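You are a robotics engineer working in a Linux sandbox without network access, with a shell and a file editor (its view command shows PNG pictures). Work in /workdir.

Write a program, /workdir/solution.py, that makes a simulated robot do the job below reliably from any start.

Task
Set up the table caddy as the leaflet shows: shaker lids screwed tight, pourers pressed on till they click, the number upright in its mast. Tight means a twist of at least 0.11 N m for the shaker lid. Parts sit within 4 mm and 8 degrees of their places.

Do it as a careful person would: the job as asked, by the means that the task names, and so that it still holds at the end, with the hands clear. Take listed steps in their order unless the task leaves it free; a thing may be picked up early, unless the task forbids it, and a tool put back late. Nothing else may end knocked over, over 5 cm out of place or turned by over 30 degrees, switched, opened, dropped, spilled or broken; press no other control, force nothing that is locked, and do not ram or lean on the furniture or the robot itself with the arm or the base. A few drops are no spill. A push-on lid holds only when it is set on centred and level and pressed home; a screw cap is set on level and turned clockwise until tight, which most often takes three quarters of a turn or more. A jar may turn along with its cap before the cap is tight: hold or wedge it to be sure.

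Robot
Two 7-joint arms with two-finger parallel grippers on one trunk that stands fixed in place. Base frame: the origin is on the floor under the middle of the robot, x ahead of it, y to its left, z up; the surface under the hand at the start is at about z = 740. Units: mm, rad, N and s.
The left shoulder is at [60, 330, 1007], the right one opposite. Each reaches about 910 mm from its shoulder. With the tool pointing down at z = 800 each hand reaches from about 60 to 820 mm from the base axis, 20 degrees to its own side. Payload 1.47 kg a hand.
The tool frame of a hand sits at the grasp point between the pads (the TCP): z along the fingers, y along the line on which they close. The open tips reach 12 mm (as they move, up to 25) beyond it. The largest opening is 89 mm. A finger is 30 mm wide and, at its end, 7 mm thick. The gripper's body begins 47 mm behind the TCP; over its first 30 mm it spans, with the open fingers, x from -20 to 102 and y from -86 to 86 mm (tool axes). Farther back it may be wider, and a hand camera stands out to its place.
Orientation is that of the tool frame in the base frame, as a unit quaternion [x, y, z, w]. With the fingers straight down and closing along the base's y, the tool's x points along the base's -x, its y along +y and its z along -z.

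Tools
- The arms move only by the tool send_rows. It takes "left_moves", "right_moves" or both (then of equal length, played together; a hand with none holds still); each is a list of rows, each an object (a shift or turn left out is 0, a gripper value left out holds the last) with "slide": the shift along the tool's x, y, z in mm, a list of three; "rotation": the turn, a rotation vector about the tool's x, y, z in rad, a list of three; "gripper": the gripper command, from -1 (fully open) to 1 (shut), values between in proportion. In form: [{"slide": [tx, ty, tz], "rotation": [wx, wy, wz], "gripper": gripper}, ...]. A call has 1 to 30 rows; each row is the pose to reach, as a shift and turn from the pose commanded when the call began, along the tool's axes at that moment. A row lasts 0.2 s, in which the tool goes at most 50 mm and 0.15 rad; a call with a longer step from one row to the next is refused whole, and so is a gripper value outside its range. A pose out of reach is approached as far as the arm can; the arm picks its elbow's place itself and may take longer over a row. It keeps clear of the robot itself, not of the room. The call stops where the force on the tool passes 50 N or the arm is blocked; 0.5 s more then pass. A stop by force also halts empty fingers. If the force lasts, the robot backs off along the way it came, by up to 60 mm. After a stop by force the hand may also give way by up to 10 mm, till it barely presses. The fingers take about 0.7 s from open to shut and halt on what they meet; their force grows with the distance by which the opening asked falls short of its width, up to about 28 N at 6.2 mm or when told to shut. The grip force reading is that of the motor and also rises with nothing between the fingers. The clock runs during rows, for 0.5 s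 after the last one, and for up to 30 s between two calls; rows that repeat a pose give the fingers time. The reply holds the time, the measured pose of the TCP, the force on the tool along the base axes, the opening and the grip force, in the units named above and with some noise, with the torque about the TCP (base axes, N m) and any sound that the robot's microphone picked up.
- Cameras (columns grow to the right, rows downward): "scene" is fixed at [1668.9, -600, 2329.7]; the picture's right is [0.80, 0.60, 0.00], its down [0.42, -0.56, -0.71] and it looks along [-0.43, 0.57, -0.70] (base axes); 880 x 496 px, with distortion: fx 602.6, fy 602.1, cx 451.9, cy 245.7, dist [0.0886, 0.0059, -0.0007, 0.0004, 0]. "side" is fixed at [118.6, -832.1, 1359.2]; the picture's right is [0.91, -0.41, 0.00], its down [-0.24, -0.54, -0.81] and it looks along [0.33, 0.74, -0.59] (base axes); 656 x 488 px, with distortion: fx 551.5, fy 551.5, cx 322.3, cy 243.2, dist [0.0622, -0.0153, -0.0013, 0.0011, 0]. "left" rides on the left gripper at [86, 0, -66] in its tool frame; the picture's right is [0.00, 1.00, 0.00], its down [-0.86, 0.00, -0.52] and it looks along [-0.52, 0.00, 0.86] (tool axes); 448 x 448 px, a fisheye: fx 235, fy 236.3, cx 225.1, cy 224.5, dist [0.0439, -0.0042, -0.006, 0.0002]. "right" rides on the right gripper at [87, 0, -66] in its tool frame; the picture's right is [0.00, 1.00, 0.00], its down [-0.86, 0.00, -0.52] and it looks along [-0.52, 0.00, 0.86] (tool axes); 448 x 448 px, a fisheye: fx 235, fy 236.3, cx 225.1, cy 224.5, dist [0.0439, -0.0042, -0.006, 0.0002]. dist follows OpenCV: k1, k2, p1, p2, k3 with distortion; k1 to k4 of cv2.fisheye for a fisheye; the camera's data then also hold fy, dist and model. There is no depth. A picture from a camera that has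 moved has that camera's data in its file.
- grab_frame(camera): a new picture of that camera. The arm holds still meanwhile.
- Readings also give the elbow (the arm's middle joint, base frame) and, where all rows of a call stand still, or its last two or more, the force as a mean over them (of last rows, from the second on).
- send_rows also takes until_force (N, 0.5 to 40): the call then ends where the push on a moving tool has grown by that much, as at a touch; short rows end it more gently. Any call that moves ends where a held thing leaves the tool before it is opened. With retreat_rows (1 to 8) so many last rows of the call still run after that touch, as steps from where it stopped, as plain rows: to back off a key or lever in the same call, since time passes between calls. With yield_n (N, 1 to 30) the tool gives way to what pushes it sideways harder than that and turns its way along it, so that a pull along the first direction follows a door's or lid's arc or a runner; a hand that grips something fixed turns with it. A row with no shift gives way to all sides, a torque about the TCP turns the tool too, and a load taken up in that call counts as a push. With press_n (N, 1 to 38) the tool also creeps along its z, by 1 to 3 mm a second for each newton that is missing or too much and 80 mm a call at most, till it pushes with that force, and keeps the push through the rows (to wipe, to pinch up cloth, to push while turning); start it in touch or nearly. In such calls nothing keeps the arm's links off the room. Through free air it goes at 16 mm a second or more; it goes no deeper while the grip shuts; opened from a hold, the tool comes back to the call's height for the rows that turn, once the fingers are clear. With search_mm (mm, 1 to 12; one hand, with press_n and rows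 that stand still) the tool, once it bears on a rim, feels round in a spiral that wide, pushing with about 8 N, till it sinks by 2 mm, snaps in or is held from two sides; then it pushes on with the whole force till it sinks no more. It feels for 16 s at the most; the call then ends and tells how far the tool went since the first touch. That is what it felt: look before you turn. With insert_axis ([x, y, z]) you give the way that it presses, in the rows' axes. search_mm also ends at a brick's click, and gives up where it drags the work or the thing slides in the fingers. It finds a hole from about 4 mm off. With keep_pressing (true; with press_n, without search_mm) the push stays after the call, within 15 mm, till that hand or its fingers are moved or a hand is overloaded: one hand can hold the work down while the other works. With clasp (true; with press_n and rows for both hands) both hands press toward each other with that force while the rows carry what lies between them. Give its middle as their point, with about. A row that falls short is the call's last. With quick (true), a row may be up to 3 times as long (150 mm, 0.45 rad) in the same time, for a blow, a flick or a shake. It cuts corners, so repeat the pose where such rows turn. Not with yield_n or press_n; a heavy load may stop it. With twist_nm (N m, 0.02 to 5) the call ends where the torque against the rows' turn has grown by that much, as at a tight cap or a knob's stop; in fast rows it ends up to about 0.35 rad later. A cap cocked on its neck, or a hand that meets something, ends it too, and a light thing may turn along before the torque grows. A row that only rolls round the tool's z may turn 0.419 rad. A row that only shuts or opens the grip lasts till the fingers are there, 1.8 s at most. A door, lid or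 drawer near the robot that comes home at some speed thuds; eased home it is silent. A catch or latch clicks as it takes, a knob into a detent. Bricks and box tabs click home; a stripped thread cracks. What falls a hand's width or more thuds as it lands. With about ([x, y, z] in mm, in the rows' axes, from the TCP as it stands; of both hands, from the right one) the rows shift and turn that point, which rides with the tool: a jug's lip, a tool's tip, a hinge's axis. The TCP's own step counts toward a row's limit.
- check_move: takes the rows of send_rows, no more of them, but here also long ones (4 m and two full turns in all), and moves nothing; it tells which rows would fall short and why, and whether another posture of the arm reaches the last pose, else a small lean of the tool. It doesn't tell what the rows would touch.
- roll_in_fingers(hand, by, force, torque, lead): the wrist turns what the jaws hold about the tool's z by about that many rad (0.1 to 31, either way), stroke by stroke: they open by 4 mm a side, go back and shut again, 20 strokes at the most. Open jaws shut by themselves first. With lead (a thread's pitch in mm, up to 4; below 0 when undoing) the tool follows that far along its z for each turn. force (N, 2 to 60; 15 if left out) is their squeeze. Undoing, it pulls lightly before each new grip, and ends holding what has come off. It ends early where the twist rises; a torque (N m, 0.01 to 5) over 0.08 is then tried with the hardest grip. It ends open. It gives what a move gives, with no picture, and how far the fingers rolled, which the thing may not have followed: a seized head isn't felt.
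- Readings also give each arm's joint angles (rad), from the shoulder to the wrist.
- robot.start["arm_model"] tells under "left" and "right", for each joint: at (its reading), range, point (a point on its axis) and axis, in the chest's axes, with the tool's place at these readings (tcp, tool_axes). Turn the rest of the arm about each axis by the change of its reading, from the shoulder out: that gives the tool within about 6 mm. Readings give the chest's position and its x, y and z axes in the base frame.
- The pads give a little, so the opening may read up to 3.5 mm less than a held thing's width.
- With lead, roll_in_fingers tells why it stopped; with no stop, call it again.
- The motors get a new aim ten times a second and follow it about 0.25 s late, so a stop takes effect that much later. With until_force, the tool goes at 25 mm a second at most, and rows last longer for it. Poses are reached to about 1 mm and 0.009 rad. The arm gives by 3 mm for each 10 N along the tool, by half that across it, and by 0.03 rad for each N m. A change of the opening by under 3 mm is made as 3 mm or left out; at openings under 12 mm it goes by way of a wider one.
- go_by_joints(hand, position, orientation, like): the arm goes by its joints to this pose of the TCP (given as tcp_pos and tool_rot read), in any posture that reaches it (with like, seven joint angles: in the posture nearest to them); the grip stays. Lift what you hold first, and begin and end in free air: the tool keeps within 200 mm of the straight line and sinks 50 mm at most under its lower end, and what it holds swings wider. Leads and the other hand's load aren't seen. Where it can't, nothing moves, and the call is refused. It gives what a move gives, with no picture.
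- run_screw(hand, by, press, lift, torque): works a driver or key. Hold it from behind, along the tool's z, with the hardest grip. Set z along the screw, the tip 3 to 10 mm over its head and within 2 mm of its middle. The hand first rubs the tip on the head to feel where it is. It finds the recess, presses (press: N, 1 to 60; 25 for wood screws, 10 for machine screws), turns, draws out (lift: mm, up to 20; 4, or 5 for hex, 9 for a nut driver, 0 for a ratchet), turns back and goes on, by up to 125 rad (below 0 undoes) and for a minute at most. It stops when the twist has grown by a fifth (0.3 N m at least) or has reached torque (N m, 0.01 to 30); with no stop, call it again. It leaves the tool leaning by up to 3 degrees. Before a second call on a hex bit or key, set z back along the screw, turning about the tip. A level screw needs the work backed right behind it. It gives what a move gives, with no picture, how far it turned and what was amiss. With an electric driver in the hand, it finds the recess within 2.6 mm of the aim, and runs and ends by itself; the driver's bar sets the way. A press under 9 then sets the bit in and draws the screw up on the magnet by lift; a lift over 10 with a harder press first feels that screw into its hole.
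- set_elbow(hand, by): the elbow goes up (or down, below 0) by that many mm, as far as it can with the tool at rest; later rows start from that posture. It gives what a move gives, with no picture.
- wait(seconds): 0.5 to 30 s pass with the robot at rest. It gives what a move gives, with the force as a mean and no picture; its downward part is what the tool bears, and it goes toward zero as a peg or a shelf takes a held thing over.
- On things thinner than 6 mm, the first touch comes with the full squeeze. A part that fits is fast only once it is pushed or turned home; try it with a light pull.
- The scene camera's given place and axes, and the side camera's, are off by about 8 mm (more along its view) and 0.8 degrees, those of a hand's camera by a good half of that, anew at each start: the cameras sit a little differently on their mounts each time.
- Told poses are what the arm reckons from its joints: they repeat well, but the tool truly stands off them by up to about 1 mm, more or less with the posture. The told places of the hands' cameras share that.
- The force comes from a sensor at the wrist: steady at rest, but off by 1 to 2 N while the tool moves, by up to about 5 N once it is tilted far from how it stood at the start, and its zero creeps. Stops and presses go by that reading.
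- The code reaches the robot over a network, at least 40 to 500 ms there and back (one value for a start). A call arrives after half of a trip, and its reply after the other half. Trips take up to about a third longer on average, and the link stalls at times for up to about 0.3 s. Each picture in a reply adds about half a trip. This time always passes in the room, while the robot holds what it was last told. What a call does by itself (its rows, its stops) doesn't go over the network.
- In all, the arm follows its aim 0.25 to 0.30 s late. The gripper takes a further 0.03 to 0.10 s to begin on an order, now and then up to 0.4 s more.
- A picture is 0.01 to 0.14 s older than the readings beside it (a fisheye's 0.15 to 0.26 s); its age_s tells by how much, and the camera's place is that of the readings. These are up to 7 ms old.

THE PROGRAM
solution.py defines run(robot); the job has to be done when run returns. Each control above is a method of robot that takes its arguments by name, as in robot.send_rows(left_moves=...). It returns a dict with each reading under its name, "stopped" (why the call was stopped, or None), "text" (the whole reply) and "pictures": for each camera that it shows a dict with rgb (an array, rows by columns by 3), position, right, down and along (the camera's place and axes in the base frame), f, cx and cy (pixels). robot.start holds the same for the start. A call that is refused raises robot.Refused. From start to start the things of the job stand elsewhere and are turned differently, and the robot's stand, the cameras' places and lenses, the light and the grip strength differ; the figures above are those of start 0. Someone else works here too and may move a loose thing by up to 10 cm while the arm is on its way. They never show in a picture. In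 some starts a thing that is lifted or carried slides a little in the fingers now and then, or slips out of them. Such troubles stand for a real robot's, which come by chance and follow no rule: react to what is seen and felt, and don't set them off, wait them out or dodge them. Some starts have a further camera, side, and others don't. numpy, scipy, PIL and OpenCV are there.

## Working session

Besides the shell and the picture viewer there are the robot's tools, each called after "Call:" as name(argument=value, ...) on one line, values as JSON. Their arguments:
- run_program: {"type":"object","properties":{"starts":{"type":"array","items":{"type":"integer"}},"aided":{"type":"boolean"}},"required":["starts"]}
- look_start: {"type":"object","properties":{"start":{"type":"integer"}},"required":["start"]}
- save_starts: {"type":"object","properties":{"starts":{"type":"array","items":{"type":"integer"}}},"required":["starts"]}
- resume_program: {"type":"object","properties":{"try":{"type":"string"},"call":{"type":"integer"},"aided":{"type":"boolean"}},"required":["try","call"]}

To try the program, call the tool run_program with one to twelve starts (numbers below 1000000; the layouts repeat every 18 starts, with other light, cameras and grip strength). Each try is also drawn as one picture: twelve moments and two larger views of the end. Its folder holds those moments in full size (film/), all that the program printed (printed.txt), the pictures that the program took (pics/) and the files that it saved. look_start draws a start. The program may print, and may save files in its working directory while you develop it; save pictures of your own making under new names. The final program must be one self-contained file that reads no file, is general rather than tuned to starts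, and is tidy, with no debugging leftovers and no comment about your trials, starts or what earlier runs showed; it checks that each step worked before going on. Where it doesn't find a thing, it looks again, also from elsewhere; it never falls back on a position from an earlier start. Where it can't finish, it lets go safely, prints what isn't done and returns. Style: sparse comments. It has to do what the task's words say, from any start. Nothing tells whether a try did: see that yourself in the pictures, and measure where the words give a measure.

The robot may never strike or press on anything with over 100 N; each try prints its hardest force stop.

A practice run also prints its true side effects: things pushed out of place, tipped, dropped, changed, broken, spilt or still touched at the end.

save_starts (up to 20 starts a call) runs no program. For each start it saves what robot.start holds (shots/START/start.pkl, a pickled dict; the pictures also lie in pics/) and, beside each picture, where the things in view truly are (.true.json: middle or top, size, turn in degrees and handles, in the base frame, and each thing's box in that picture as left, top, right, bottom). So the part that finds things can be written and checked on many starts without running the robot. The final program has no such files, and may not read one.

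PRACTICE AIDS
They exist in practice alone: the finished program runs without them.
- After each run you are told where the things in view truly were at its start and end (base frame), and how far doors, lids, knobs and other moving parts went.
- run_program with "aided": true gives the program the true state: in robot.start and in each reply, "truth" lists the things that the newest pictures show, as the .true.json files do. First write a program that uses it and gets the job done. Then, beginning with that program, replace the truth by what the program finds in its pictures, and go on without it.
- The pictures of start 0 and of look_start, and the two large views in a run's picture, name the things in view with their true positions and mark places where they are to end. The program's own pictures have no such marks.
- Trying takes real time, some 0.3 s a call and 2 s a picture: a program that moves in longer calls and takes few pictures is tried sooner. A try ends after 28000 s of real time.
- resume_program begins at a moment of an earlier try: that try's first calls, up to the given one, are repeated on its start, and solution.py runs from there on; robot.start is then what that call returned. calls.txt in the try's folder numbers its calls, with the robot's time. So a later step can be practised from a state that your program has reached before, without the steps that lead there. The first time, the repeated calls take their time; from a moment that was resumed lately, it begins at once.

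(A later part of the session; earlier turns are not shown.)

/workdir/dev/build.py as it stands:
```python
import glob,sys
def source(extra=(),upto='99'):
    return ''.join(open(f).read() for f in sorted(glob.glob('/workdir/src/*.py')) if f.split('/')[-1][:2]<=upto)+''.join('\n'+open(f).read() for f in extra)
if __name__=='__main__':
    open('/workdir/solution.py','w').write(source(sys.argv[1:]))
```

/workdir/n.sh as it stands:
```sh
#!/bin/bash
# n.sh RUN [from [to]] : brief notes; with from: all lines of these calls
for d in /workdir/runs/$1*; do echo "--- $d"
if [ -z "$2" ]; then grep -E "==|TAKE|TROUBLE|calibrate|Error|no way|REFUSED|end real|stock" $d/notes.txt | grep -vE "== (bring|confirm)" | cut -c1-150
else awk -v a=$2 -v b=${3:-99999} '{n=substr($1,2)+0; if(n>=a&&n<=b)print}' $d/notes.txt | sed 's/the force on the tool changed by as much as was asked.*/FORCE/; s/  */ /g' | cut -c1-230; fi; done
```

```bash
cd /workdir; cat src/80_job.py; cat dev/trace.py; cat dev/n.sh; cat dev/ed.py
```

```text
# ---------------------------------------------------------------- the steps of the leaflet

ATTEMPTS = 8
PITCH = 4.0
TIGHT = 0.18
CANT = 11 * DEG
GIVE = np.array([0.25, 0.25, 0.35])


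class Job(Worker):
    def sink(self, hand, pose, force, by=3.0, step=2.5):
        """Lowers the held thing till it bears; returns how far above the pose it then is."""
        hand.line_to(raised(pose, -by), step, until_force=force)
        return hand.tcp[2] - pose[2]

    def goal(self, name, base, **manner):
        return Goal(SEATS[name][base], self.scene.get(base), **manner)

    def feel_in(self, hand, pose):
        """Lowers the held thing into a hole, feeling round for it if it lands on the rim."""
        if self.sink(hand, pose, 4, 4) > 5:
            hand.search()
        return hand.tcp[2] - pose[2] < 5

    def confirm(self, hand, goal):
        """Lets go and checks in a picture that the thing sits in its place."""
        thing = self.let_go(hand, goal.base)
        thing.position, thing.frame = goal.place, goal.base.frame
        view = hand.look()
        self.scene.measure(self.scene.get('caddy'), [view], 6)
        if self.scene.shown(thing, [view]) < SEATED:
            raise Trouble(f'the {thing.name} does not sit in its place')

    def insert(self, things, goal):
        move = self.fetch(things, goal)
        hand, caddy = move.hand, self.scene.get('caddy')
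        for _ in range(4):
            _, pose = self.bring(hand, goal, move.set_yaw)
            if self.feel_in(hand, pose) and self.scene.still_there(caddy, hand.look()):
                return self.confirm(hand, goal)
            hand.move(raised(pose, goal.rise), 8)
        raise Trouble(f'the {move.thing.name} does not go in')

    def seat_jar(self, name):
        self.insert([self.scene.get(name)], self.goal(name, 'caddy', rise=36))

    def seat_mast(self, name):
        self.insert([self.scene.get(name)], self.goal(name, 'caddy', turns=(0, PI), rise=36))

    def screw_lid(self, name):
        goal = self.goal('lid', name, rise=22, back=40, sweep=6)
        hand, seen = self.grip_again(goal) if self.scene.on(goal.base) else self.set_lid_on(goal)
        self.tighten(hand, seen)
        goal.base.closed = True
        self.confirm(hand, goal)

    def set_lid_on(self, goal):
        move = self.fetch(self.scene.loose('lid'), goal)
        hand = move.hand
        for _ in range(4):
            seen, pose = self.bring(hand, goal, move.set_yaw)
            if 2 < self.sink(hand, pose, 4, 0, 1.5) < 9.5:
                return hand, seen
            hand.move(raised(pose, goal.rise), 8)
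        raise Trouble('the lid does not sit on the neck')

    def grip_again(self, goal):
        """Grips a lid that is on its jar but not yet tight."""
        lid = self.scene.on(goal.base)[0]
        move = self.choose([lid], goal)
        if not move:
            raise Trouble('the lid is out of reach')
        self.seize(replace(move, yaw=move.set_yaw))
        self.scene.measure_held(move.hand, move.hand.look())
        goal.base.position = np.r_[lid.position[:2], goal.base.position[2]]
        return move.hand, goal

    def stroke_range(self, hand, goal):
        """The yaws between which the hand can turn about the lid, clockwise."""
        costs = set_costs(hand, 'lid', hand.hold, replace(goal, sweep=0, back=0, rise=0), self.obstacles(hand, self.scene.get(goal.base.name)))
        here = int(np.abs(wrap(YAWS - hand.pose[3])).argmin())
        costs, rolls = np.roll(costs, -here), np.roll(hand.posture(goal.pose(hand.hold, YAWS))[2], -here)
        fine = costs <= costs[np.arange(-goal.sweep, 1)].max() + 0.8
        ahead, behind = (int(np.argmin(np.r_[[fine[k * way] and abs(rolls[k * way] - rolls[0]) < 2.6 for k in range(1, 13)], False])) for way in (-1, 1))
        ahead = max(ahead, 4)
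        yaw = hand.pose[3]
        return yaw + min(behind, 14 - ahead) * 10 * DEG, yaw - ahead * 10 * DEG

    def tighten(self, hand, goal):
        """Runs the lid down its thread stroke by stroke, then draws it tight."""
        lid, hold, yaw = hand.held, hand.hold, hand.pose[3]
        first, last = self.stroke_range(hand, goal)
        height, rest, snug = lid.position[2] - goal.place[2], None, False

        def helix(angle):
            return raised(goal.pose(hold, angle), max(height - PITCH * max(yaw - angle, 0) / (2 * PI), 0))

        for _ in range(18):
            hand.call([{'gripper': 1}] + hand.rows([raised(helix(yaw), -1.0 if snug else -2.5)] * 2))
            hand.held = lid
            if snug:
                twist = self.draw_tight(hand, goal, [helix(angle) for angle in np.arange(yaw, last, -3 * DEG)[:12]], rest)
                if twist > TIGHT:
                    if height > 4:
                        raise Trouble('the lid jams before it is down')
                    return
                snug = twist > 0.07
            else:
                stroke = [raised(helix(angle), -2.5) for angle in np.linspace(yaw, last, int((yaw - last) / 0.11) + 2)]
                snug = bool(hand.call(hand.rows(stroke[1:]), twist_nm=0.1)) or rest is not None and self.twist(hand, rest) > 0.07
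            here = hand.near(helix(last + 1))[3]
            height, yaw = height - PITCH * (yaw - here) / (2 * PI), here
            hand.held, lid.base, snug = None, self.scene.get(goal.base.name), snug or height < -0.5
            hand.grip(WIDTHS['lid'] + 13)
            if hand.follow([helix(angle) for angle in np.linspace(yaw, first, int((first - yaw) / 0.13) + 2)]):
                raise Trouble('the hand cannot turn back')
            yaw, rest = first, hand.wrench
        raise Trouble('the lid does not get tight')

    def twist(self, hand, rest):
        """The torque against a clockwise turn, about the held thing's own axis."""
        load = hand.wrench - rest
        return (load[3:] + np.cross(hand.tcp - hand.held.position, load[:3]) / 1000) @ hand.held.frame[:, 2]

    def draw_tight(self, hand, goal, poses, rest):
        """Cants the jar till it jams in its well, turns the lid on in small steps and returns the greatest twist."""
        pivot, across = goal.base.point(z=12), self.scene.get('caddy').frame[:, 1]
        others = self.obstacles(hand, self.scene.get(goal.base.name))

        def cost(way):
            ends = np.array([canted(pose, pivot, way, CANT) for pose in (poses[0], poses[-1])])
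            return np.minimum(hand.strain(ends), 50).sum() + 8 * np.exp(-hand.gaps(ends, others, WIDTHS['lid']) / 6).sum()

        way = min(across, -across, key=cost)
        shift, twist = np.zeros(3), 0.0
        for share, pose in [(share, poses[0]) for share in (0.35, 0.65, 0.85, 1)] + [(1, pose) for pose in poses]:
            if hand.follow([shifted(canted(pose, pivot, way, share * CANT), shift)]):
                break
            twist = max(twist, self.twist(hand, rest) if pose is not poses[0] else 0)
            if twist > TIGHT:
                break
            excess = hand.force - rest[:3] - 3.5 * UP + 4.5 * way
            shift = np.clip(shift + np.clip(GIVE * excess, -1.5, 1.5), [-8, -8, -3], [8, 8, 4])
        pose = pose + [0, 0, 0, 2 * DEG, 0]
        hand.follow([shifted(canted(pose, pivot, way, part * share * CANT), part * shift) for part in np.linspace(1, 0, 6)])
        return twist

    def press_pourer(self, name):
        jar = self.scene.get(name)
        for hand in self.hands:
            hand.clicks = 0
        if not self.scene.on(jar):
            self.insert(self.scene.loose('pourer'), self.goal('pourer', name, rise=30))
        if not any(hand.clicks for hand in self.hands):
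            self.press_home(self.scene.on(jar)[0])
        jar.closed = True

    def press_home(self, pourer):
        """Presses on the cap with the fingertips on both sides of the spout, harder step by step, till it clicks."""
        options = []
        for hand, lean in product(self.hands, np.r_[LEANS, -32 * DEG, -42 * DEG]):
            poses = pressing(pourer, YAWS, lean)
            costs = pick_costs(hand, poses, 'card', self.scene.but(pourer, pourer.base)) + np.abs(wrap(YAWS - hand.pose[3])) / 5
            options.append((costs.min() + np.linalg.norm(hand.tcp - pourer.position) / 500, hand, YAWS[costs.argmin()], lean))
        _, hand, yaw, lean = min(options, key=lambda option: option[0])
        self.use(hand)
        hand.grip(JAWS['pourer'])
        self.go(hand, raised(pressing(pourer, yaw, lean), 45))
        view = hand.look()
        self.scene.measure(self.scene.get('caddy'), [view])
        self.scene.measure(pourer, [view], 5)
        hand.grip(13)
        pose, rest = pressing(pourer, yaw, lean), hand.force
        if abs(self.sink(hand, pose, 4, 4, 2) - 1) < 4.5:
            pose = start = hand.pose
            for _ in range(18):
                load = hand.force - rest
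                pose = shifted(pose, np.clip(GIVE * (load - 48 * UP), -2.5, 2.5))
                if hand.clicks or load[2] > 41 or hand.tcp[2] < start[2] - 6 or hand.follow([pose]):
                    break
        hand.move(raised(hand.pose, 45), 12)
        if not hand.clicks:
            raise Trouble('the pourer does not click')

    def slot_card(self, name):
        goal = self.goal(name, 'mast', turns=(0, PI), rise=32)
        move = self.fetch([self.scene.get(name)], goal)
        hand = move.hand
        for _ in range(4):
            seen, pose = self.bring(hand, goal, move.set_yaw)
            if self.enter_slot(hand, seen, pose) and self.sink(hand, pose, 4, 3, 1.0) < 3:
                return self.confirm(hand, goal)
            hand.move(raised(hand.pose, 22), 8)
        raise Trouble('the card does not go into the slot')

    def enter_slot(self, hand, goal, pose):
        """Dips one corner of the card into the slot, slides it to the slot's end and swings the card upright."""
        way = 1 if hand.strain(pose + [0, 0, 20, 0, 10 * DEG]) < hand.strain(pose + [0, 0, 20, 0, -10 * DEG]) else -1
        along, across = heading(pose[3]) * way, heading(pose[3] + PI / 2)
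        corner = (goal.place - 30 * along - pose[:3]) @ tool_of(pose)

        def tipped(tilt, inset, depth, aside):
            lean = pose[4] + way * tilt * DEG
            place = goal.place + (inset - 30) * along + aside * across + (13 - depth) * UP
            return np.r_[place - axes(pose[3], lean) @ corner, pose[3], lean]

        for aside in 0, 0.8, -0.8, 1.6, -1.6:
            hand.move(tipped(10, 8, -14, aside), 10)
            hand.move(tipped(10, 8, -5, aside), 3)
            aside += (tipped(10, 8, -5, aside)[:3] - hand.tcp) @ across
            if self.sink(hand, tipped(10, 8, 5, aside), 2, 0, 0.8) < 2:
                hand.follow(between(tipped(10, 8, 5, aside), tipped(6, -1.5, 5, aside), 1.5)
                            + between(tipped(6, -1.5, 5, aside), tipped(0, -1.5, 5, aside), 0.7), until_force=4)
                return abs(hand.pose[4] - pose[4]) < 1.5 * DEG
        return False

    def steps(self):
        """The steps still to do, in their order."""
        seated = {thing.name for thing in self.scene.things if thing.base and thing.base.kind != 'holder'}
        closed = {thing.name for thing in self.scene.things if thing.closed}
        groups = (('{} shaker in its well', self.seat_jar, SHAKERS, seated), ('lid tight on the {}', self.screw_lid, SHAKERS, closed),
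                  ('{} cruet in its well', self.seat_jar, CRUETS, seated), ('pourer clicked onto the {}', self.press_pourer, CRUETS, closed),
                  ('{} in its socket', self.seat_mast, ['mast'], seated), ('number {} in the mast', self.slot_card, ['card'], seated))
        return [(title.format(name), step, name) for title, step, names, done in groups for name in names if name not in done]

    def inspect(self):
        """Checks from three sides that all parts sit in the caddy."""
        caddy = self.scene.get('caddy')
        hand = min(self.hands, key=lambda hand: np.linalg.norm(hand.tcp - caddy.position))
        self.use(hand)
        self.go(hand, (min(caddy.position[0] - 60, 540), caddy.position[1], 1020, 0, 10 * DEG))
        hand.grip(OPEN)
        views = []
        for aside, yaw in (-90, 40), (0, 0), (90, -40):
            self.go(hand, (min(caddy.position[0] - 60, 540), caddy.position[1] + aside, 1020, yaw * DEG, 10 * DEG))
            views.append(hand.look())
        self.scene.measure(caddy, views)
        for thing in self.scene.things:
            if thing.base and not self.scene.on(thing) and self.scene.shown(thing, views) < SEATED:
                thing.base.closed = False
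                raise Lost(thing)

    def clear(self, keep=()):
        """Lifts both hands clear, after putting back what they hold unless it is of a kind to keep."""
        for hand in self.hands:
            if hand.held and hand.held.base:
                self.let_go(hand, hand.held.base)
            if hand.tcp[2] < 950:
                hand.line_to(raised(hand.pose, 45), 15)
            if hand.held and hand.held.kind not in keep:
                self.put_back(hand)

    def attempt(self, action, *arguments):
        try:
            action(*arguments)
        except (Trouble, self.hands[0].robot.Refused) as trouble:
            print('Trouble:', trouble)
            return False
        return True

    def set_up(self, attempt):
        self.clear(keep=('mast', 'card'))
        if not any(hand.held for hand in self.hands):
            self.survey(attempt)
        for _, step, name in self.steps():
            step(name)
        self.inspect()

    def work(self):
        done = any(self.attempt(self.set_up, attempt) for attempt in range(ATTEMPTS))
        if not done:
            self.attempt(self.clear)
        for hand in self.hands:
            if hand.held:
                self.attempt(self.lay_down, hand)
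            self.attempt(self.park, hand)
        if not done:
            print('Not done:', '; '.join([title for title, _, _ in self.steps()] + ['final check']))

    def lay_down(self, hand):
        """Lowers the held thing right where it is till it bears, and lets go."""
        hand.line_to(raised(hand.pose, TABLE - hand.tcp[2]), 5, until_force=3)
        self.let_go(hand, None)


def run(robot):
    Job(robot).work()
import pickle as _pk, time as _time, traceback as _tb, copy as _cp
np.set_printoptions(precision=1,suppress=True,linewidth=200)
_LOG=[]; _FITS=[]; _F=open('notes.txt','w'); _S={'truth':None,'calls':0,'clock':0}
def note(*a): print(f"[{_S['calls']} {_S['clock']:.0f}s]",*a,file=_F,flush=True)
class _Proxy:
    def __init__(s,r): s._r=r; s.start=r.start; s.Refused=r.Refused
    def __getattr__(s,n):
        def f(**k):
            try: r=getattr(s._r,n)(**k)
            except s.Refused as e: note('REFUSED',n,str(e)[:200]); raise
            _S['calls']+=1; _S['clock']=r.get('clock',_S['clock'])
            if n=='grab_frame': _S['pic']=r['pictures'][k['camera']]; _S['truth']=r.get('truth')
            elif n=='check_move':
                if 'fall short' in r['text']: note('  check:',r['text'][:260].replace('\n',' '))
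            else:
                h='left' if 'left_moves' in k or k.get('hand')=='left' else 'right'; rows=k.get(h+'_moves',[])
                o={a:(np.round(b,2).tolist() if a!='keep_pressing' else b) for a,b in k.items() if not a.endswith('_moves') and a not in('insert_axis','hand')}
                if rows and 'gripper' in rows[0]: o['g']=round(rows[0]['gripper'],2)
                x={a:b for a,b in r.items() if a=='heard' or 'out of reach' in a or 'went since' in a}
                R=Rotation.from_quat(r[h+'_tool_rot']).as_matrix()
                note('   >',h[0],len(rows),o or '',np.array(r[h+'_tcp_pos']),'%.1f %.1f'%(np.degrees(np.arctan2(R[0,1],-R[1,1])),np.degrees(np.arctan2(R[2,0],-R[2,2]))),'F',r[h+'_ft_force'],'Tz',r[h+'_wrist_torque'][2],'w',r[h+'_grip_width'],'j67',r[h+'_joint angles'][5:],(r['stopped'] or '').split('):')[-1][:60],x or '')
            return r
        return f
def _wrap(cls,name,after=None,before=None):
    f=getattr(cls,name) if cls else globals()[name]
    def g(*a,**k):
        if before: before(*a,**k)
        r=f(*a,**k)
        if after: after(r,*a,**k)
        return r
    setattr(cls,name,g) if cls else globals().__setitem__(name,g)
def _look(v,h):
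    v.index=len(_LOG); v.truth=_S['truth']; note('  look',v.index)
    _LOG.append(dict(cam=h.name,tag=_S.get('tag',''),pic=_S['pic'],state={k:x for k,x in h.reply.items() if k not in('pictures','truth','text')},truth=_S['truth'],mount=h.mount.copy(),white=v.white))
_NM={'caddy':'table caddy','holder':'number holder','mast':'number mast','card':'table number card','lid':'shaker lid','herbs':'herb shaker'}
def _err(thing,pos,fr,T):
    n=_NM.get(thing.name,thing.name if thing.kind=='pourer' else thing.name+' '+thing.kind); c=[t for t in T or [] if t['name']==n]
    if not c or thing.kind=='leaflet': return ''
    mid=pos+fr[:,2]*SOLIDS[thing.kind][-1][4]/2; t=min(c,key=lambda t:np.linalg.norm(mid-t['centre']))
    return f"err {mid-t['centre']} tilt {np.degrees(np.arccos(min(1,fr[2,2]))):.1f}/{t['tilt']}"
def _track(r,sc,thing,views,span,yaw=0.,start=None):
    v=views[-1]; _FITS.append(dict(view=v.index,views=[w.index for w in views],kind=thing.kind,name=thing.name,position=r.position,frame=r.frame,score=r.score,span=span,yaw=yaw,start=(thing.position,thing.frame),things=[(t.name,t.kind,t.position,t.frame) for t in sc.things if t is not thing]))
    if _S.get('quiet'): return
    note('  fit',len(_FITS)-1,thing.name,'v',v.index,span,'score %.2f seen %.2f'%(r.score,r.seen),'d',(r.position-thing.position)@spin(yaw),_err(thing,r.position,r.frame,v.truth))
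def _held(r,sc,hand,view):
    _S['quiet']=False; t=hand.held; F=_FITS[-12:]
    note('  HELD',len(_FITS)-11,t.name,'v',view.index,' '.join('%.2f'%f['score'] for f in F[1::2]),'d',(t.position-F[0]['start'][0])@spin(hand.pose[3]),_err(t,t.position,t.frame,view.truth))
_wrap(Scene,'measure_held',_held,lambda *a:_S.update(quiet=True))
_wrap(Hand,'look',_look); _wrap(Scene,'track',_track)
_wrap(None,'calibrate',lambda r,*a:note('calibrate',r[0],r[1],np.round(r[2],2).tolist()))
_wrap(Scene,'take_stock',lambda r,sc,views,c:note('stock',r,[(t.name,t.position.round().tolist()) for t in sc.things]))
_wrap(Worker,'seize',None,lambda s,m:note('TAKE',m.thing.name,m.hand.name,'cost %.1f yaw %.0f lean %.0f set %.0f'%(m.cost,*np.degrees([m.yaw,m.lean,m.set_yaw]))))
_wrap(Worker,'works',lambda r,s,m,g:r or note('  no way',m.thing.name,m.hand.name,'cost %.1f yaw %.0f lean %.0f set %.0f'%(m.cost,*np.degrees([m.yaw,m.lean,m.set_yaw]))))
for _n in('seat_jar','screw_lid','press_pourer','seat_mast','slot_card','put_down','bring','tighten','confirm','enter_slot','inspect','draw_tight','press_home','clear','stopovers','put_back','follow_caddy','grip_again','lay_down'):
    if hasattr(Job,_n): _wrap(Job,_n,None,lambda s,*a,_n=_n,**k:(note('==',_n,*[x if isinstance(x,str) else getattr(x,'name','') for x in a]),_S.update(tag=_n)))
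_wrap(Job,'twist',lambda r,*a:note('  twist %.3f'%r))
def _tinit(s,*a): Exception.__init__(s,*a); _S['quiet']=False; note('TROUBLE',type(s).__name__,getattr(a[0],'name',a[0]) if a else '')
Trouble.__init__=_tinit
_run=run
def run(robot):
    t=_time.time()
    try: _run(_Proxy(robot))
    except Exception: note(_tb.format_exc()); print('EXC',_tb.format_exc()[-300:])
    finally: note('end real %.0f'%(_time.time()-t)); _pk.dump(_LOG,open('log.pkl','wb')); _pk.dump(_FITS,open('fits.pkl','wb'))
def sub(p,a,b,new):
    p='/workdir/'+p; s=open(p).read(); i=s.index(a); j=s.index(b,i) if b else len(s); open(p,'w').write(s[:i]+new+s[j:])
def rep(p,a,b):
    p='/workdir/'+p; s=open(p).read(); assert s.count(a)==1,(p,a,s.count(a)); open(p,'w').write(s.replace(a,b))
B,V,FI,MO,FD,H,S,P,M,J,T='src/10_base.py src/20_view.py src/25_fit.py src/30_models.py src/35_find.py src/40_hand.py src/50_scene.py src/60_plan.py src/70_moves.py src/80_job.py dev/trace.py'.split()cat: dev/n.sh: No such file or directory
```

```bash
cd /workdir; cat n.sh; python3 dev/build.py dev/trace.py; df -h /workdir /tmp | cat; du -sh runs; nproc
```

```text
#!/bin/bash
# n.sh RUN [from [to]] : brief notes; with from: all lines of these calls
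for d in /workdir/runs/$1*; do echo "--- $d"
if [ -z "$2" ]; then grep -E "==|TAKE|TROUBLE|calibrate|Error|no way|REFUSED|end real|stock" $d/notes.txt | grep -vE "== (bring|confirm)" | cut -c1-150
else awk -v a=$2 -v b=${3:-99999} '{n=substr($1,2)+0; if(n>=a&&n<=b)print}' $d/notes.txt | sed 's/the force on the tool changed by as much as was asked.*/FORCE/; s/  */ /g' | cut -c1-230; fi; done
Filesystem      Size  Used Avail Use% Mounted on
/dev/vda        252G  2.3G   79G   3% /
/dev/vda        252G  2.3G   79G   3% /
833M	runs
2
```

Call:
run_program(starts=[0,1,3], aided=true)

```text
start 0: the program ran to its end; ended at 1975 s after 1021 calls; force stops 0; side effects: none; picture: runs/032_start0/film.png
truly, at the start (base frame, mm): table caddy middle [349.0, -108.0, 756.0], turned 173.0 degrees; cheese shaker middle [357.0, 268.0, 777.0], turned 34.0 degrees; chili shaker middle [524.0, 119.0, 777.0], turned 66.0 degrees; herb shaker middle [332.0, 129.0, 777.0], turned -65.0 degrees; oil cruet middle [370.0, 25.0, 793.0], turned 67.0 degrees; vinegar cruet middle [510.0, -9.0, 793.0], turned -47.0 degrees; number mast middle [503.0, -245.0, 815.0], turned -96.0 degrees; table number card middle [494.0, -330.0, 776.0], turned -96.0 degrees; shaker lid middle [322.0, -335.0, 749.0], turned -35.0 degrees; shaker lid middle [577.0, -235.0, 749.0], turned 84.0 degrees; shaker lid middle [410.0, -291.0, 749.0], turned -101.0 degrees; pourer middle [300.0, -265.0, 755.0], turned 7.0 degrees; pourer middle [383.0, -478.0, 755.0], turned 168.0 degrees; caddy leaflet middle [692.0, 30.0, 873.0], turned -88.0 degrees; number holder middle [499.0, -290.0, 751.0], turned -96.0 degrees
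truly, at the end (base frame, mm): table caddy middle [349.0, -109.0, 756.0], turned 172.0 degrees; cheese shaker middle [420.0, -83.0, 785.0], turned 26.0 degrees; chili shaker middle [354.0, -73.0, 785.0], turned 26.0 degrees; herb shaker middle [352.0, 180.0, 764.0], turned -20.0 degrees; oil cruet middle [370.0, 25.0, 793.0], turned 67.0 degrees; vinegar cruet middle [510.0, -9.0, 793.0], turned -47.0 degrees; number mast middle [503.0, -245.0, 815.0], turned -96.0 degrees; table number card middle [494.0, -330.0, 776.0], turned -96.0 degrees; shaker lid middle [354.0, -73.0, 819.0], turned 176.0 degrees; shaker lid middle [420.0, -83.0, 819.0], turned -78.0 degrees; shaker lid middle [410.0, -292.0, 749.0], turned -96.0 degrees; pourer middle [300.0, -265.0, 755.0], turned 7.0 degrees; pourer middle [383.0, -478.0, 755.0], turned 168.0 degrees; portion collar middle [340.0, 480.0, 746.0], turned -90.0 degrees; portion collar middle [340.0, 545.0, 746.0], turned -90.0 degrees; pump knob middle [440.0, 435.0, 751.0], turned -90.0 degrees
Trouble: the herbs slipped out of the hand
Trouble: the lid does not sit on the neck
Trouble: the lid does not sit on the neck
Trouble: the lid does not sit on the neck
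Trouble: the lid does not sit on the neck
Trouble: the lid does not sit on the neck
Trouble: the lid does not sit on the neck
Trouble: the lid does not sit on the neck
Not done: lid tight on the herbs; oil cruet in its well; vinegar cruet in its well; pourer clicked onto the oil; pourer clicked onto the vinegar; mast in its socket; number card in the mast; final check

start 1: the program ran to its end; ended at 1688 s after 1143 calls; force stops 0; side effects: none; picture: runs/032_start1/film.png
truly, at the start (base frame, mm): table caddy middle [629.0, -37.0, 756.0], turned -91.0 degrees; cheese shaker middle [749.0, -54.0, 777.0], turned 104.0 degrees; chili shaker middle [596.0, 263.0, 777.0], turned 101.0 degrees; herb shaker middle [720.0, 145.0, 777.0], turned 130.0 degrees; oil cruet middle [488.0, -92.0, 793.0], turned 13.0 degrees; vinegar cruet middle [559.0, 170.0, 793.0], turned -119.0 degrees; number mast middle [722.0, -267.0, 815.0], turned -110.0 degrees; table number card middle [693.0, -346.0, 776.0], turned -110.0 degrees; shaker lid middle [441.0, 86.0, 749.0], turned -144.0 degrees; shaker lid middle [574.0, -315.0, 749.0], turned 63.0 degrees; shaker lid middle [483.0, -210.0, 749.0], turned -44.0 degrees; pourer middle [466.0, -442.0, 755.0], turned -171.0 degrees; pourer middle [572.0, -199.0, 755.0], turned -145.0 degrees; number holder middle [707.0, -309.0, 751.0], turned -110.0 degrees
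truly, at the end (base frame, mm): table caddy middle [628.0, -36.0, 756.0], turned -90.0 degrees; cheese shaker middle [594.0, 33.0, 785.0], turned -33.0 degrees; chili shaker middle [594.0, -35.0, 785.0], turned 95.0 degrees; herb shaker middle [594.0, -103.0, 785.0], turned 101.0 degrees; oil cruet middle [667.0, 33.0, 801.0], turned 13.0 degrees; vinegar cruet middle [667.0, -103.0, 801.0], turned -148.0 degrees; number mast middle [722.0, -267.0, 815.0], turned -110.0 degrees; table number card middle [693.0, -346.0, 776.0], turned -110.0 degrees; shaker lid middle [594.0, 33.0, 819.0], turned -72.0 degrees; shaker lid middle [594.0, -35.0, 819.0], turned -103.0 degrees; shaker lid middle [594.0, -103.0, 819.0], turned -79.0 degrees; pourer middle [667.0, -103.0, 863.0], turned -81.0 degrees; pourer middle [667.0, 33.0, 863.0], turned 143.0 degrees; portion collar middle [540.0, 480.0, 746.0], turned -90.0 degrees; portion collar middle [540.0, 545.0, 746.0], turned -90.0 degrees; guide bush middle [550.0, 620.0, 747.0], turned -90.0 degrees
Trouble: the right hand was stopped: stopped in row 3 (right hand): the held thing left the tool; the commanded pose is now the measured one
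Trouble: the right hand was stopped: stopped in row 3 (right hand): the held thing left the tool; the commanded pose is now the measured one
Trouble: the right hand was stopped: stopped in row 3 (right hand): the held thing left the tool; the commanded pose is now the measured one
Trouble: the right hand was stopped: stopped in row 3 (right hand): the held thing left the tool; the commanded pose is now the measured one
Trouble: the right hand was stopped: stopped in row 4 (right hand): the held thing left the tool; the commanded pose is now the measured one
Trouble: the right hand was stopped: stopped in row 3 (right hand): the held thing left the tool; the commanded pose is now the measured one
Trouble: the right hand was stopped: stopped in row 4 (right hand): the held thing left the tool; the commanded pose is now the measured one
Trouble: the right hand was stopped: stopped in row 3 (right hand): the held thing left the tool; the commanded pose is now the measured one
Not done: pourer clicked onto the vinegar; mast in its socket; number card in the mast; final check

start 3: the program ran to its end; ended at 1435 s after 799 calls; force stops 0; side effects: none; picture: runs/032_start3/film.png
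truly, at the start (base frame, mm): table caddy middle [498.0, -48.0, 756.0], turned 88.0 degrees; cheese shaker middle [489.0, 168.0, 777.0], turned 15.0 degrees; chili shaker middle [412.0, 196.0, 777.0], turned -75.0 degrees; herb shaker middle [283.0, 123.0, 777.0], turned 125.0 degrees; oil cruet middle [359.0, 62.0, 793.0], turned 22.0 degrees; vinegar cruet middle [310.0, 210.0, 793.0], turned 14.0 degrees; number mast middle [505.0, -220.0, 815.0], turned -90.0 degrees; table number card middle [505.0, -305.0, 776.0], turned -90.0 degrees; shaker lid middle [330.0, -439.0, 749.0], turned -76.0 degrees; shaker lid middle [376.0, -269.0, 749.0], turned 50.0 degrees; shaker lid middle [328.0, -33.0, 749.0], turned 146.0 degrees; pourer middle [269.0, -279.0, 755.0], turned -43.0 degrees; pourer middle [627.0, -269.0, 755.0], turned 25.0 degrees; number holder middle [505.0, -265.0, 751.0], turned -90.0 degrees; caddy leaflet middle [688.0, 18.0, 873.0], turned -91.0 degrees
truly, at the end (base frame, mm): table caddy middle [498.0, -48.0, 756.0], turned 89.0 degrees; cheese shaker middle [531.0, -117.0, 785.0], turned -59.0 degrees; chili shaker middle [532.0, -48.0, 785.0], turned -134.0 degrees; herb shaker middle [533.0, 20.0, 785.0], turned 88.0 degrees; oil cruet middle [460.0, -114.0, 801.0], turned 21.0 degrees; vinegar cruet middle [463.0, 21.0, 801.0], turned 15.0 degrees; number mast middle [461.0, -46.0, 818.0], turned -91.0 degrees; table number card middle [501.0, -303.0, 784.0], turned -91.0 degrees; shaker lid middle [533.0, 20.0, 819.0], turned -171.0 degrees; shaker lid middle [531.0, -117.0, 819.0], turned 127.0 degrees; shaker lid middle [532.0, -48.0, 819.0], turned -63.0 degrees; pourer middle [460.0, -114.0, 863.0], turned 130.0 degrees;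 pourer middle [463.0, 21.0, 863.0], turned 123.0 degrees; portion collar middle [340.0, 480.0, 746.0], turned -90.0 degrees; portion collar middle [340.0, 545.0, 746.0], turned -90.0 degrees; pump knob middle [440.0, 435.0, 751.0], turned -90.0 degrees
Trouble: the lid is not where it was
Trouble: the caddy is not where it was
Trouble: the card does not go into the slot
Trouble: the mast is not where it was
Trouble: the mast is not where it was
Trouble: the mast is not where it was
Trouble: the mast is not where it was
Trouble: the mast is not where it was
Not done: number card in the mast; final check
```

```bash
cd /workdir; ./n.sh 032 | cut -c1-130 | grep -vE "draw_tight|tighten"
```

```text
--- /workdir/runs/032_start0
[0 0s] == clear
[31 51s] calibrate [-0.9  0.8 -1.2  0.3 -0.1 -0.3] [ 348.7 -107.7    3. ] [0.24, 0.21, 0.23, 0.21, 0.25, 0.34]
[56 88s] calibrate [-2.1  7.8 -2.9  0.6  0.3  0.3] [ 348.8 -108.8    3. ] [0.3, 0.27, 0.23, 0.25, 0.21, 0.28]
[56 88s] stock [] [('caddy', [349.0, -108.0, 740.0]), ('leaflet', [599.0, 26.0, 740.0]), ('holder', [498.0, -291.0, 740.0]), ('chi
[56 88s] == seat_jar cheese
[57 88s] TAKE cheese right cost 2.2 yaw -10 lean 0 set -10
[80 153s] == seat_jar chili
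[84 160s] TAKE chili left cost 1.8 yaw 40 lean 0 set 20
[106 201s] == seat_jar herbs
[110 209s] TAKE herbs right cost 2.2 yaw -20 lean 0 set -20
[124 234s] TROUBLE Trouble the herbs slipped out of the hand
[124 234s] == clear
[181 323s] stock [] [('caddy', [349.0, -108.0, 740.0]), ('leaflet', [599.0, 27.0, 740.0]), ('holder', [498.0, -291.0, 740.0]), ('c
[181 323s] == screw_lid cheese
[182 323s] TAKE lid right cost 1.5 yaw 0 lean -8 set 20
[242 472s] == screw_lid chili
[243 472s] TAKE lid right cost 2.1 yaw -30 lean -16 set 20
[310 616s] == screw_lid herbs
[314 623s] TAKE lid left cost 2.7 yaw -40 lean 8 set 30
[357 708s] TROUBLE Trouble the lid does not sit on the neck
[357 708s] == clear
[358 710s] == put_back left
[418 805s] stock [] [('caddy', [349.0, -109.0, 740.0]), ('leaflet', [598.0, 50.0, 740.0]), ('holder', [498.0, -291.0, 740.0]), ('c
[418 805s] == screw_lid herbs
[422 826s] TAKE lid left cost 3.0 yaw -180 lean -8 set 20
[466 915s] TROUBLE Trouble the lid does not sit on the neck
[466 915s] == clear
[467 917s] == put_back left
[529 1019s] stock [] [('caddy', [349.0, -109.0, 740.0]), ('leaflet', [599.0, 26.0, 740.0]), ('holder', [498.0, -291.0, 740.0]), ('
[529 1019s] == screw_lid herbs
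[532 1038s] TAKE lid left cost 3.0 yaw -40 lean 8 set 30
[575 1123s] TROUBLE Trouble the lid does not sit on the neck
[575 1123s] == clear
[576 1125s] == put_back left
[637 1221s] stock [] [('caddy', [349.0, -109.0, 740.0]), ('leaflet', [599.0, 27.0, 740.0]), ('holder', [498.0, -291.0, 740.0]), ('
[637 1221s] == screw_lid herbs
[640 1239s] TAKE lid left cost 3.0 yaw -180 lean -16 set 20
[683 1326s] TROUBLE Trouble the lid does not sit on the neck
[683 1326s] == clear
[684 1328s] == put_back left
[746 1430s] stock [] [('caddy', [349.0, -109.0, 740.0]), ('leaflet', [598.0, 75.0, 740.0]), ('holder', [498.0, -291.0, 740.0]), ('
[746 1430s] == screw_lid herbs
[750 1450s] TAKE lid left cost 2.9 yaw -40 lean 8 set 30
[793 1534s] TROUBLE Trouble the lid does not sit on the neck
[793 1534s] == clear
[794 1536s] == put_back left
[854 1632s] stock [] [('caddy', [349.0, -109.0, 740.0]), ('leaflet', [599.0, 27.0, 740.0]), ('holder', [498.0, -291.0, 740.0]), ('
[854 1632s] == screw_lid herbs
[857 1651s] TAKE lid left cost 3.0 yaw -180 lean -16 set 20
[900 1738s] TROUBLE Trouble the lid does not sit on the neck
[900 1738s] == clear
[901 1740s] == put_back left
[963 1842s] stock [] [('caddy', [349.0, -109.0, 740.0]), ('leaflet', [599.0, 27.0, 740.0]), ('holder', [498.0, -291.0, 740.0]), ('
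[963 1842s] == screw_lid herbs
[966 1861s] TAKE lid left cost 2.9 yaw -40 lean 8 set 30
[1009 1945s] TROUBLE Trouble the lid does not sit on the neck
[1009 1945s] == clear
[1010 1948s] == put_back left
[1021 1975s] end real 2613
--- /workdir/runs/032_start1
[0 0s] == clear
[31 42s] calibrate [ 1.5 -0.8  2.8  0.7 -0.8  0.5] [630.  -36.8   4.7] [0.16, 0.16, 0.16, 0.26, 0.28, 0.33]
[56 72s] calibrate [-2.   5.3  4.2  0.4  0.1 -0.3] [629.9 -36.8   4.7] [0.18, 0.18, 0.21, 0.2, 0.18, 0.24]
[56 72s] stock [] [('caddy', [630.0, -37.0, 740.0]), ('leaflet', [805.0, 18.0, 740.0]), ('holder', [707.0, -309.0, 740.0]), ('chee
[56 72s] == seat_jar cheese
[57 72s] TAKE cheese right cost 3.8 yaw 10 lean 16 set -20
[79 123s] == seat_jar chili
[84 131s] TAKE chili left cost 1.8 yaw 70 lean 0 set 70
[106 166s] == seat_jar herbs
[107 166s] TAKE herbs left cost 3.2 yaw -50 lean 8 set -70
[130 201s] == screw_lid cheese
[135 210s] TAKE lid right cost 0.4 yaw 120 lean 0 set 120
[214 349s] == screw_lid chili
[215 349s] TAKE lid right cost 1.0 yaw 100 lean 0 set 120
[288 474s] == screw_lid herbs
[289 474s] TAKE lid right cost 1.4 yaw -30 lean -8 set 120
[389 635s] == seat_jar oil
[394 643s] TAKE oil left cost 0.8 yaw 0 lean 8 set 0
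[417 680s] == seat_jar vinegar
[422 688s] TAKE vinegar right cost 1.4 yaw 30 lean 8 set 0
[445 726s] == press_pourer oil
[445 726s] == stopovers pourer 
[446 726s] TAKE pourer right cost 4.3 yaw -144 lean 0 set 280
[457 745s] == put_down right  
[469 759s] TAKE pourer right cost 1.7 yaw 100 lean 48 set 150
[493 795s] == press_home pourer
[515 828s] == press_pourer vinegar
[515 828s] == stopovers pourer 
[516 828s] TAKE pourer right cost 1.5 yaw 9 lean -8 set 260
[527 845s] == put_down right  
[539 860s] TAKE pourer right cost 1.6 yaw 259 lean 48 set -90
[562 891s] == press_home pourer
[583 920s] TROUBLE Trouble the right hand was stopped: stopped in row 3 (right hand): the held thing left the tool; the commanded 
[583 920s] == clear
[640 989s] stock [] [('caddy', [628.0, -36.0, 740.0]), ('leaflet', [806.0, 18.0, 740.0]), ('holder', [707.0, -309.0, 740.0]), ('ch
[640 989s] == press_pourer vinegar
[640 989s] == press_home pourer
[664 1030s] TROUBLE Trouble the right hand was stopped: stopped in row 3 (right hand): the held thing left the tool; the commanded
[664 1030s] == clear
[720 1098s] stock [] [('caddy', [628.0, -36.0, 740.0]), ('leaflet', [806.0, 18.0, 740.0]), ('holder', [707.0, -309.0, 740.0]), ('c
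[720 1098s] == press_pourer vinegar
[720 1098s] == press_home pourer
[743 1138s] TROUBLE Trouble the right hand was stopped: stopped in row 3 (right hand): the held thing left the tool; the commanded
[743 1138s] == clear
[799 1206s] stock [] [('caddy', [628.0, -36.0, 740.0]), ('leaflet', [805.0, 18.0, 740.0]), ('holder', [707.0, -309.0, 740.0]), ('c
[799 1206s] == press_pourer vinegar
[799 1206s] == press_home pourer
[822 1246s] TROUBLE Trouble the right hand was stopped: stopped in row 3 (right hand): the held thing left the tool; the commanded
[822 1246s] == clear
[879 1314s] stock [] [('caddy', [628.0, -36.0, 740.0]), ('leaflet', [806.0, 18.0, 740.0]), ('holder', [707.0, -309.0, 740.0]), ('c
[879 1314s] == press_pourer vinegar
[879 1314s] == press_home pourer
[902 1355s] TROUBLE Trouble the right hand was stopped: stopped in row 4 (right hand): the held thing left the tool; the commanded
[902 1355s] == clear
[958 1423s] stock [] [('caddy', [629.0, -36.0, 740.0]), ('leaflet', [806.0, 18.0, 740.0]), ('holder', [707.0, -309.0, 740.0]), ('c
[958 1423s] == press_pourer vinegar
[958 1423s] == press_home pourer
[981 1463s] TROUBLE Trouble the right hand was stopped: stopped in row 3 (right hand): the held thing left the tool; the commanded
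[981 1463s] == clear
[1037 1531s] stock [] [('caddy', [629.0, -36.0, 740.0]), ('leaflet', [805.0, 18.0, 740.0]), ('holder', [707.0, -309.0, 740.0]), ('
[1037 1531s] == press_pourer vinegar
[1037 1531s] == press_home pourer
[1060 1572s] TROUBLE Trouble the right hand was stopped: stopped in row 4 (right hand): the held thing left the tool; the commande
[1060 1572s] == clear
[1116 1639s] stock [] [('caddy', [629.0, -36.0, 740.0]), ('leaflet', [806.0, 17.0, 740.0]), ('holder', [707.0, -309.0, 740.0]), ('
[1116 1639s] == press_pourer vinegar
[1116 1639s] == press_home pourer
[1139 1680s] TROUBLE Trouble the right hand was stopped: stopped in row 3 (right hand): the held thing left the tool; the commande
[1139 1680s] == clear
[1143 1688s] end real 2282
--- /workdir/runs/032_start3
[0 0s] == clear
[31 50s] calibrate [ 2.3 -0.9  4.8  0.1  0.2 -0.4] [497.4 -48.    1.5] [0.18, 0.17, 0.13, 0.17, 0.21, 0.38]
[56 85s] calibrate [1.9 0.9 1.1 1.2 0.4 0.2] [496.2 -48.4   1.5] [0.18, 0.13, 0.12, 0.29, 0.3, 0.41]
[56 85s] stock [] [('caddy', [497.0, -48.0, 740.0]), ('leaflet', [592.0, 18.0, 740.0]), ('holder', [503.0, -265.0, 740.0]), ('herb
[56 85s] == seat_jar cheese
[57 85s] TAKE cheese right cost 2.0 yaw 130 lean 0 set 110
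[80 148s] == seat_jar chili
[81 148s] TAKE chili right cost 1.7 yaw 120 lean 0 set 100
[100 183s] TROUBLE Lost the caddy is not where it was
[113 205s] == seat_jar herbs
[114 205s] TAKE herbs right cost 1.7 yaw 120 lean 0 set 100
[137 246s] == screw_lid cheese
[141 255s]   no way lid left cost 1.7 yaw -110 lean 16 set -60
[142 255s] TAKE lid left cost 1.8 yaw 0 lean 16 set -60
[201 389s] == screw_lid chili
[202 389s] TAKE lid left cost 1.5 yaw -60 lean -8 set -60
[208 398s] TROUBLE Lost the lid is not where it was
[208 398s] == clear
[263 475s] stock [] [('caddy', [497.0, -48.0, 740.0]), ('leaflet', [592.0, 19.0, 740.0]), ('holder', [503.0, -265.0, 740.0]), ('he
[263 475s] == screw_lid chili
[267 495s] TAKE lid left cost 1.5 yaw -70 lean -8 set -60
[334 634s] == screw_lid herbs
[339 643s] TAKE lid right cost 2.2 yaw 20 lean -16 set 120
[411 789s] == seat_jar oil
[412 789s] TAKE oil right cost 0.2 yaw -10 lean 0 set -10
[435 830s] == seat_jar vinegar
[436 830s] TAKE vinegar right cost 0.2 yaw 0 lean 0 set 0
[459 869s] == press_pourer oil
[460 869s] TAKE pourer right cost 2.2 yaw 137 lean 48 set 130
[483 910s] == press_home pourer
[498 936s] == press_pourer vinegar
[498 936s] == stopovers pourer 
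[499 936s] TAKE pourer right cost 2.6 yaw 25 lean 0 set 280
[511 962s] == put_down right  
[523 980s] TAKE pourer right cost 1.4 yaw 102 lean 48 set 130
[547 1023s] == press_home pourer
[553 1032s] TROUBLE Lost the caddy is not where it was
[553 1032s] == clear
[609 1115s] stock [] [('caddy', [497.0, -48.0, 740.0]), ('leaflet', [593.0, 19.0, 740.0]), ('holder', [503.0, -266.0, 740.0]), ('h
[609 1115s] == press_pourer vinegar
[609 1115s] == press_home pourer
[627 1156s] == seat_mast mast
[631 1162s] TAKE mast right cost 0.0 yaw 90 lean 0 set 88
[654 1204s] == slot_card card
[655 1204s] TAKE card right cost 0.5 yaw 90 lean 0 set 448
[672 1231s] == enter_slot right  
[688 1256s] == enter_slot right  
[699 1275s] == enter_slot right  
[715 1301s] == enter_slot right  
[731 1329s] TROUBLE Trouble the card does not go into the slot
[731 1329s] == clear
[731 1329s] == slot_card card
[738 1338s] == enter_slot right  
[763 1378s] TROUBLE Lost the mast is not where it was
[763 1378s] == clear
[763 1378s] == slot_card card
[769 1384s] TROUBLE Lost the mast is not where it was
[769 1384s] == clear
[769 1384s] == slot_card card
[775 1391s] TROUBLE Lost the mast is not where it was
[775 1391s] == clear
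[775 1391s] == slot_card card
[781 1398s] TROUBLE Lost the mast is not where it was
[781 1398s] == clear
[781 1398s] == slot_card card
[787 1405s] TROUBLE Lost the mast is not where it was
[787 1405s] == clear
[787 1405s] == put_back right
[799 1435s] end real 2074
```

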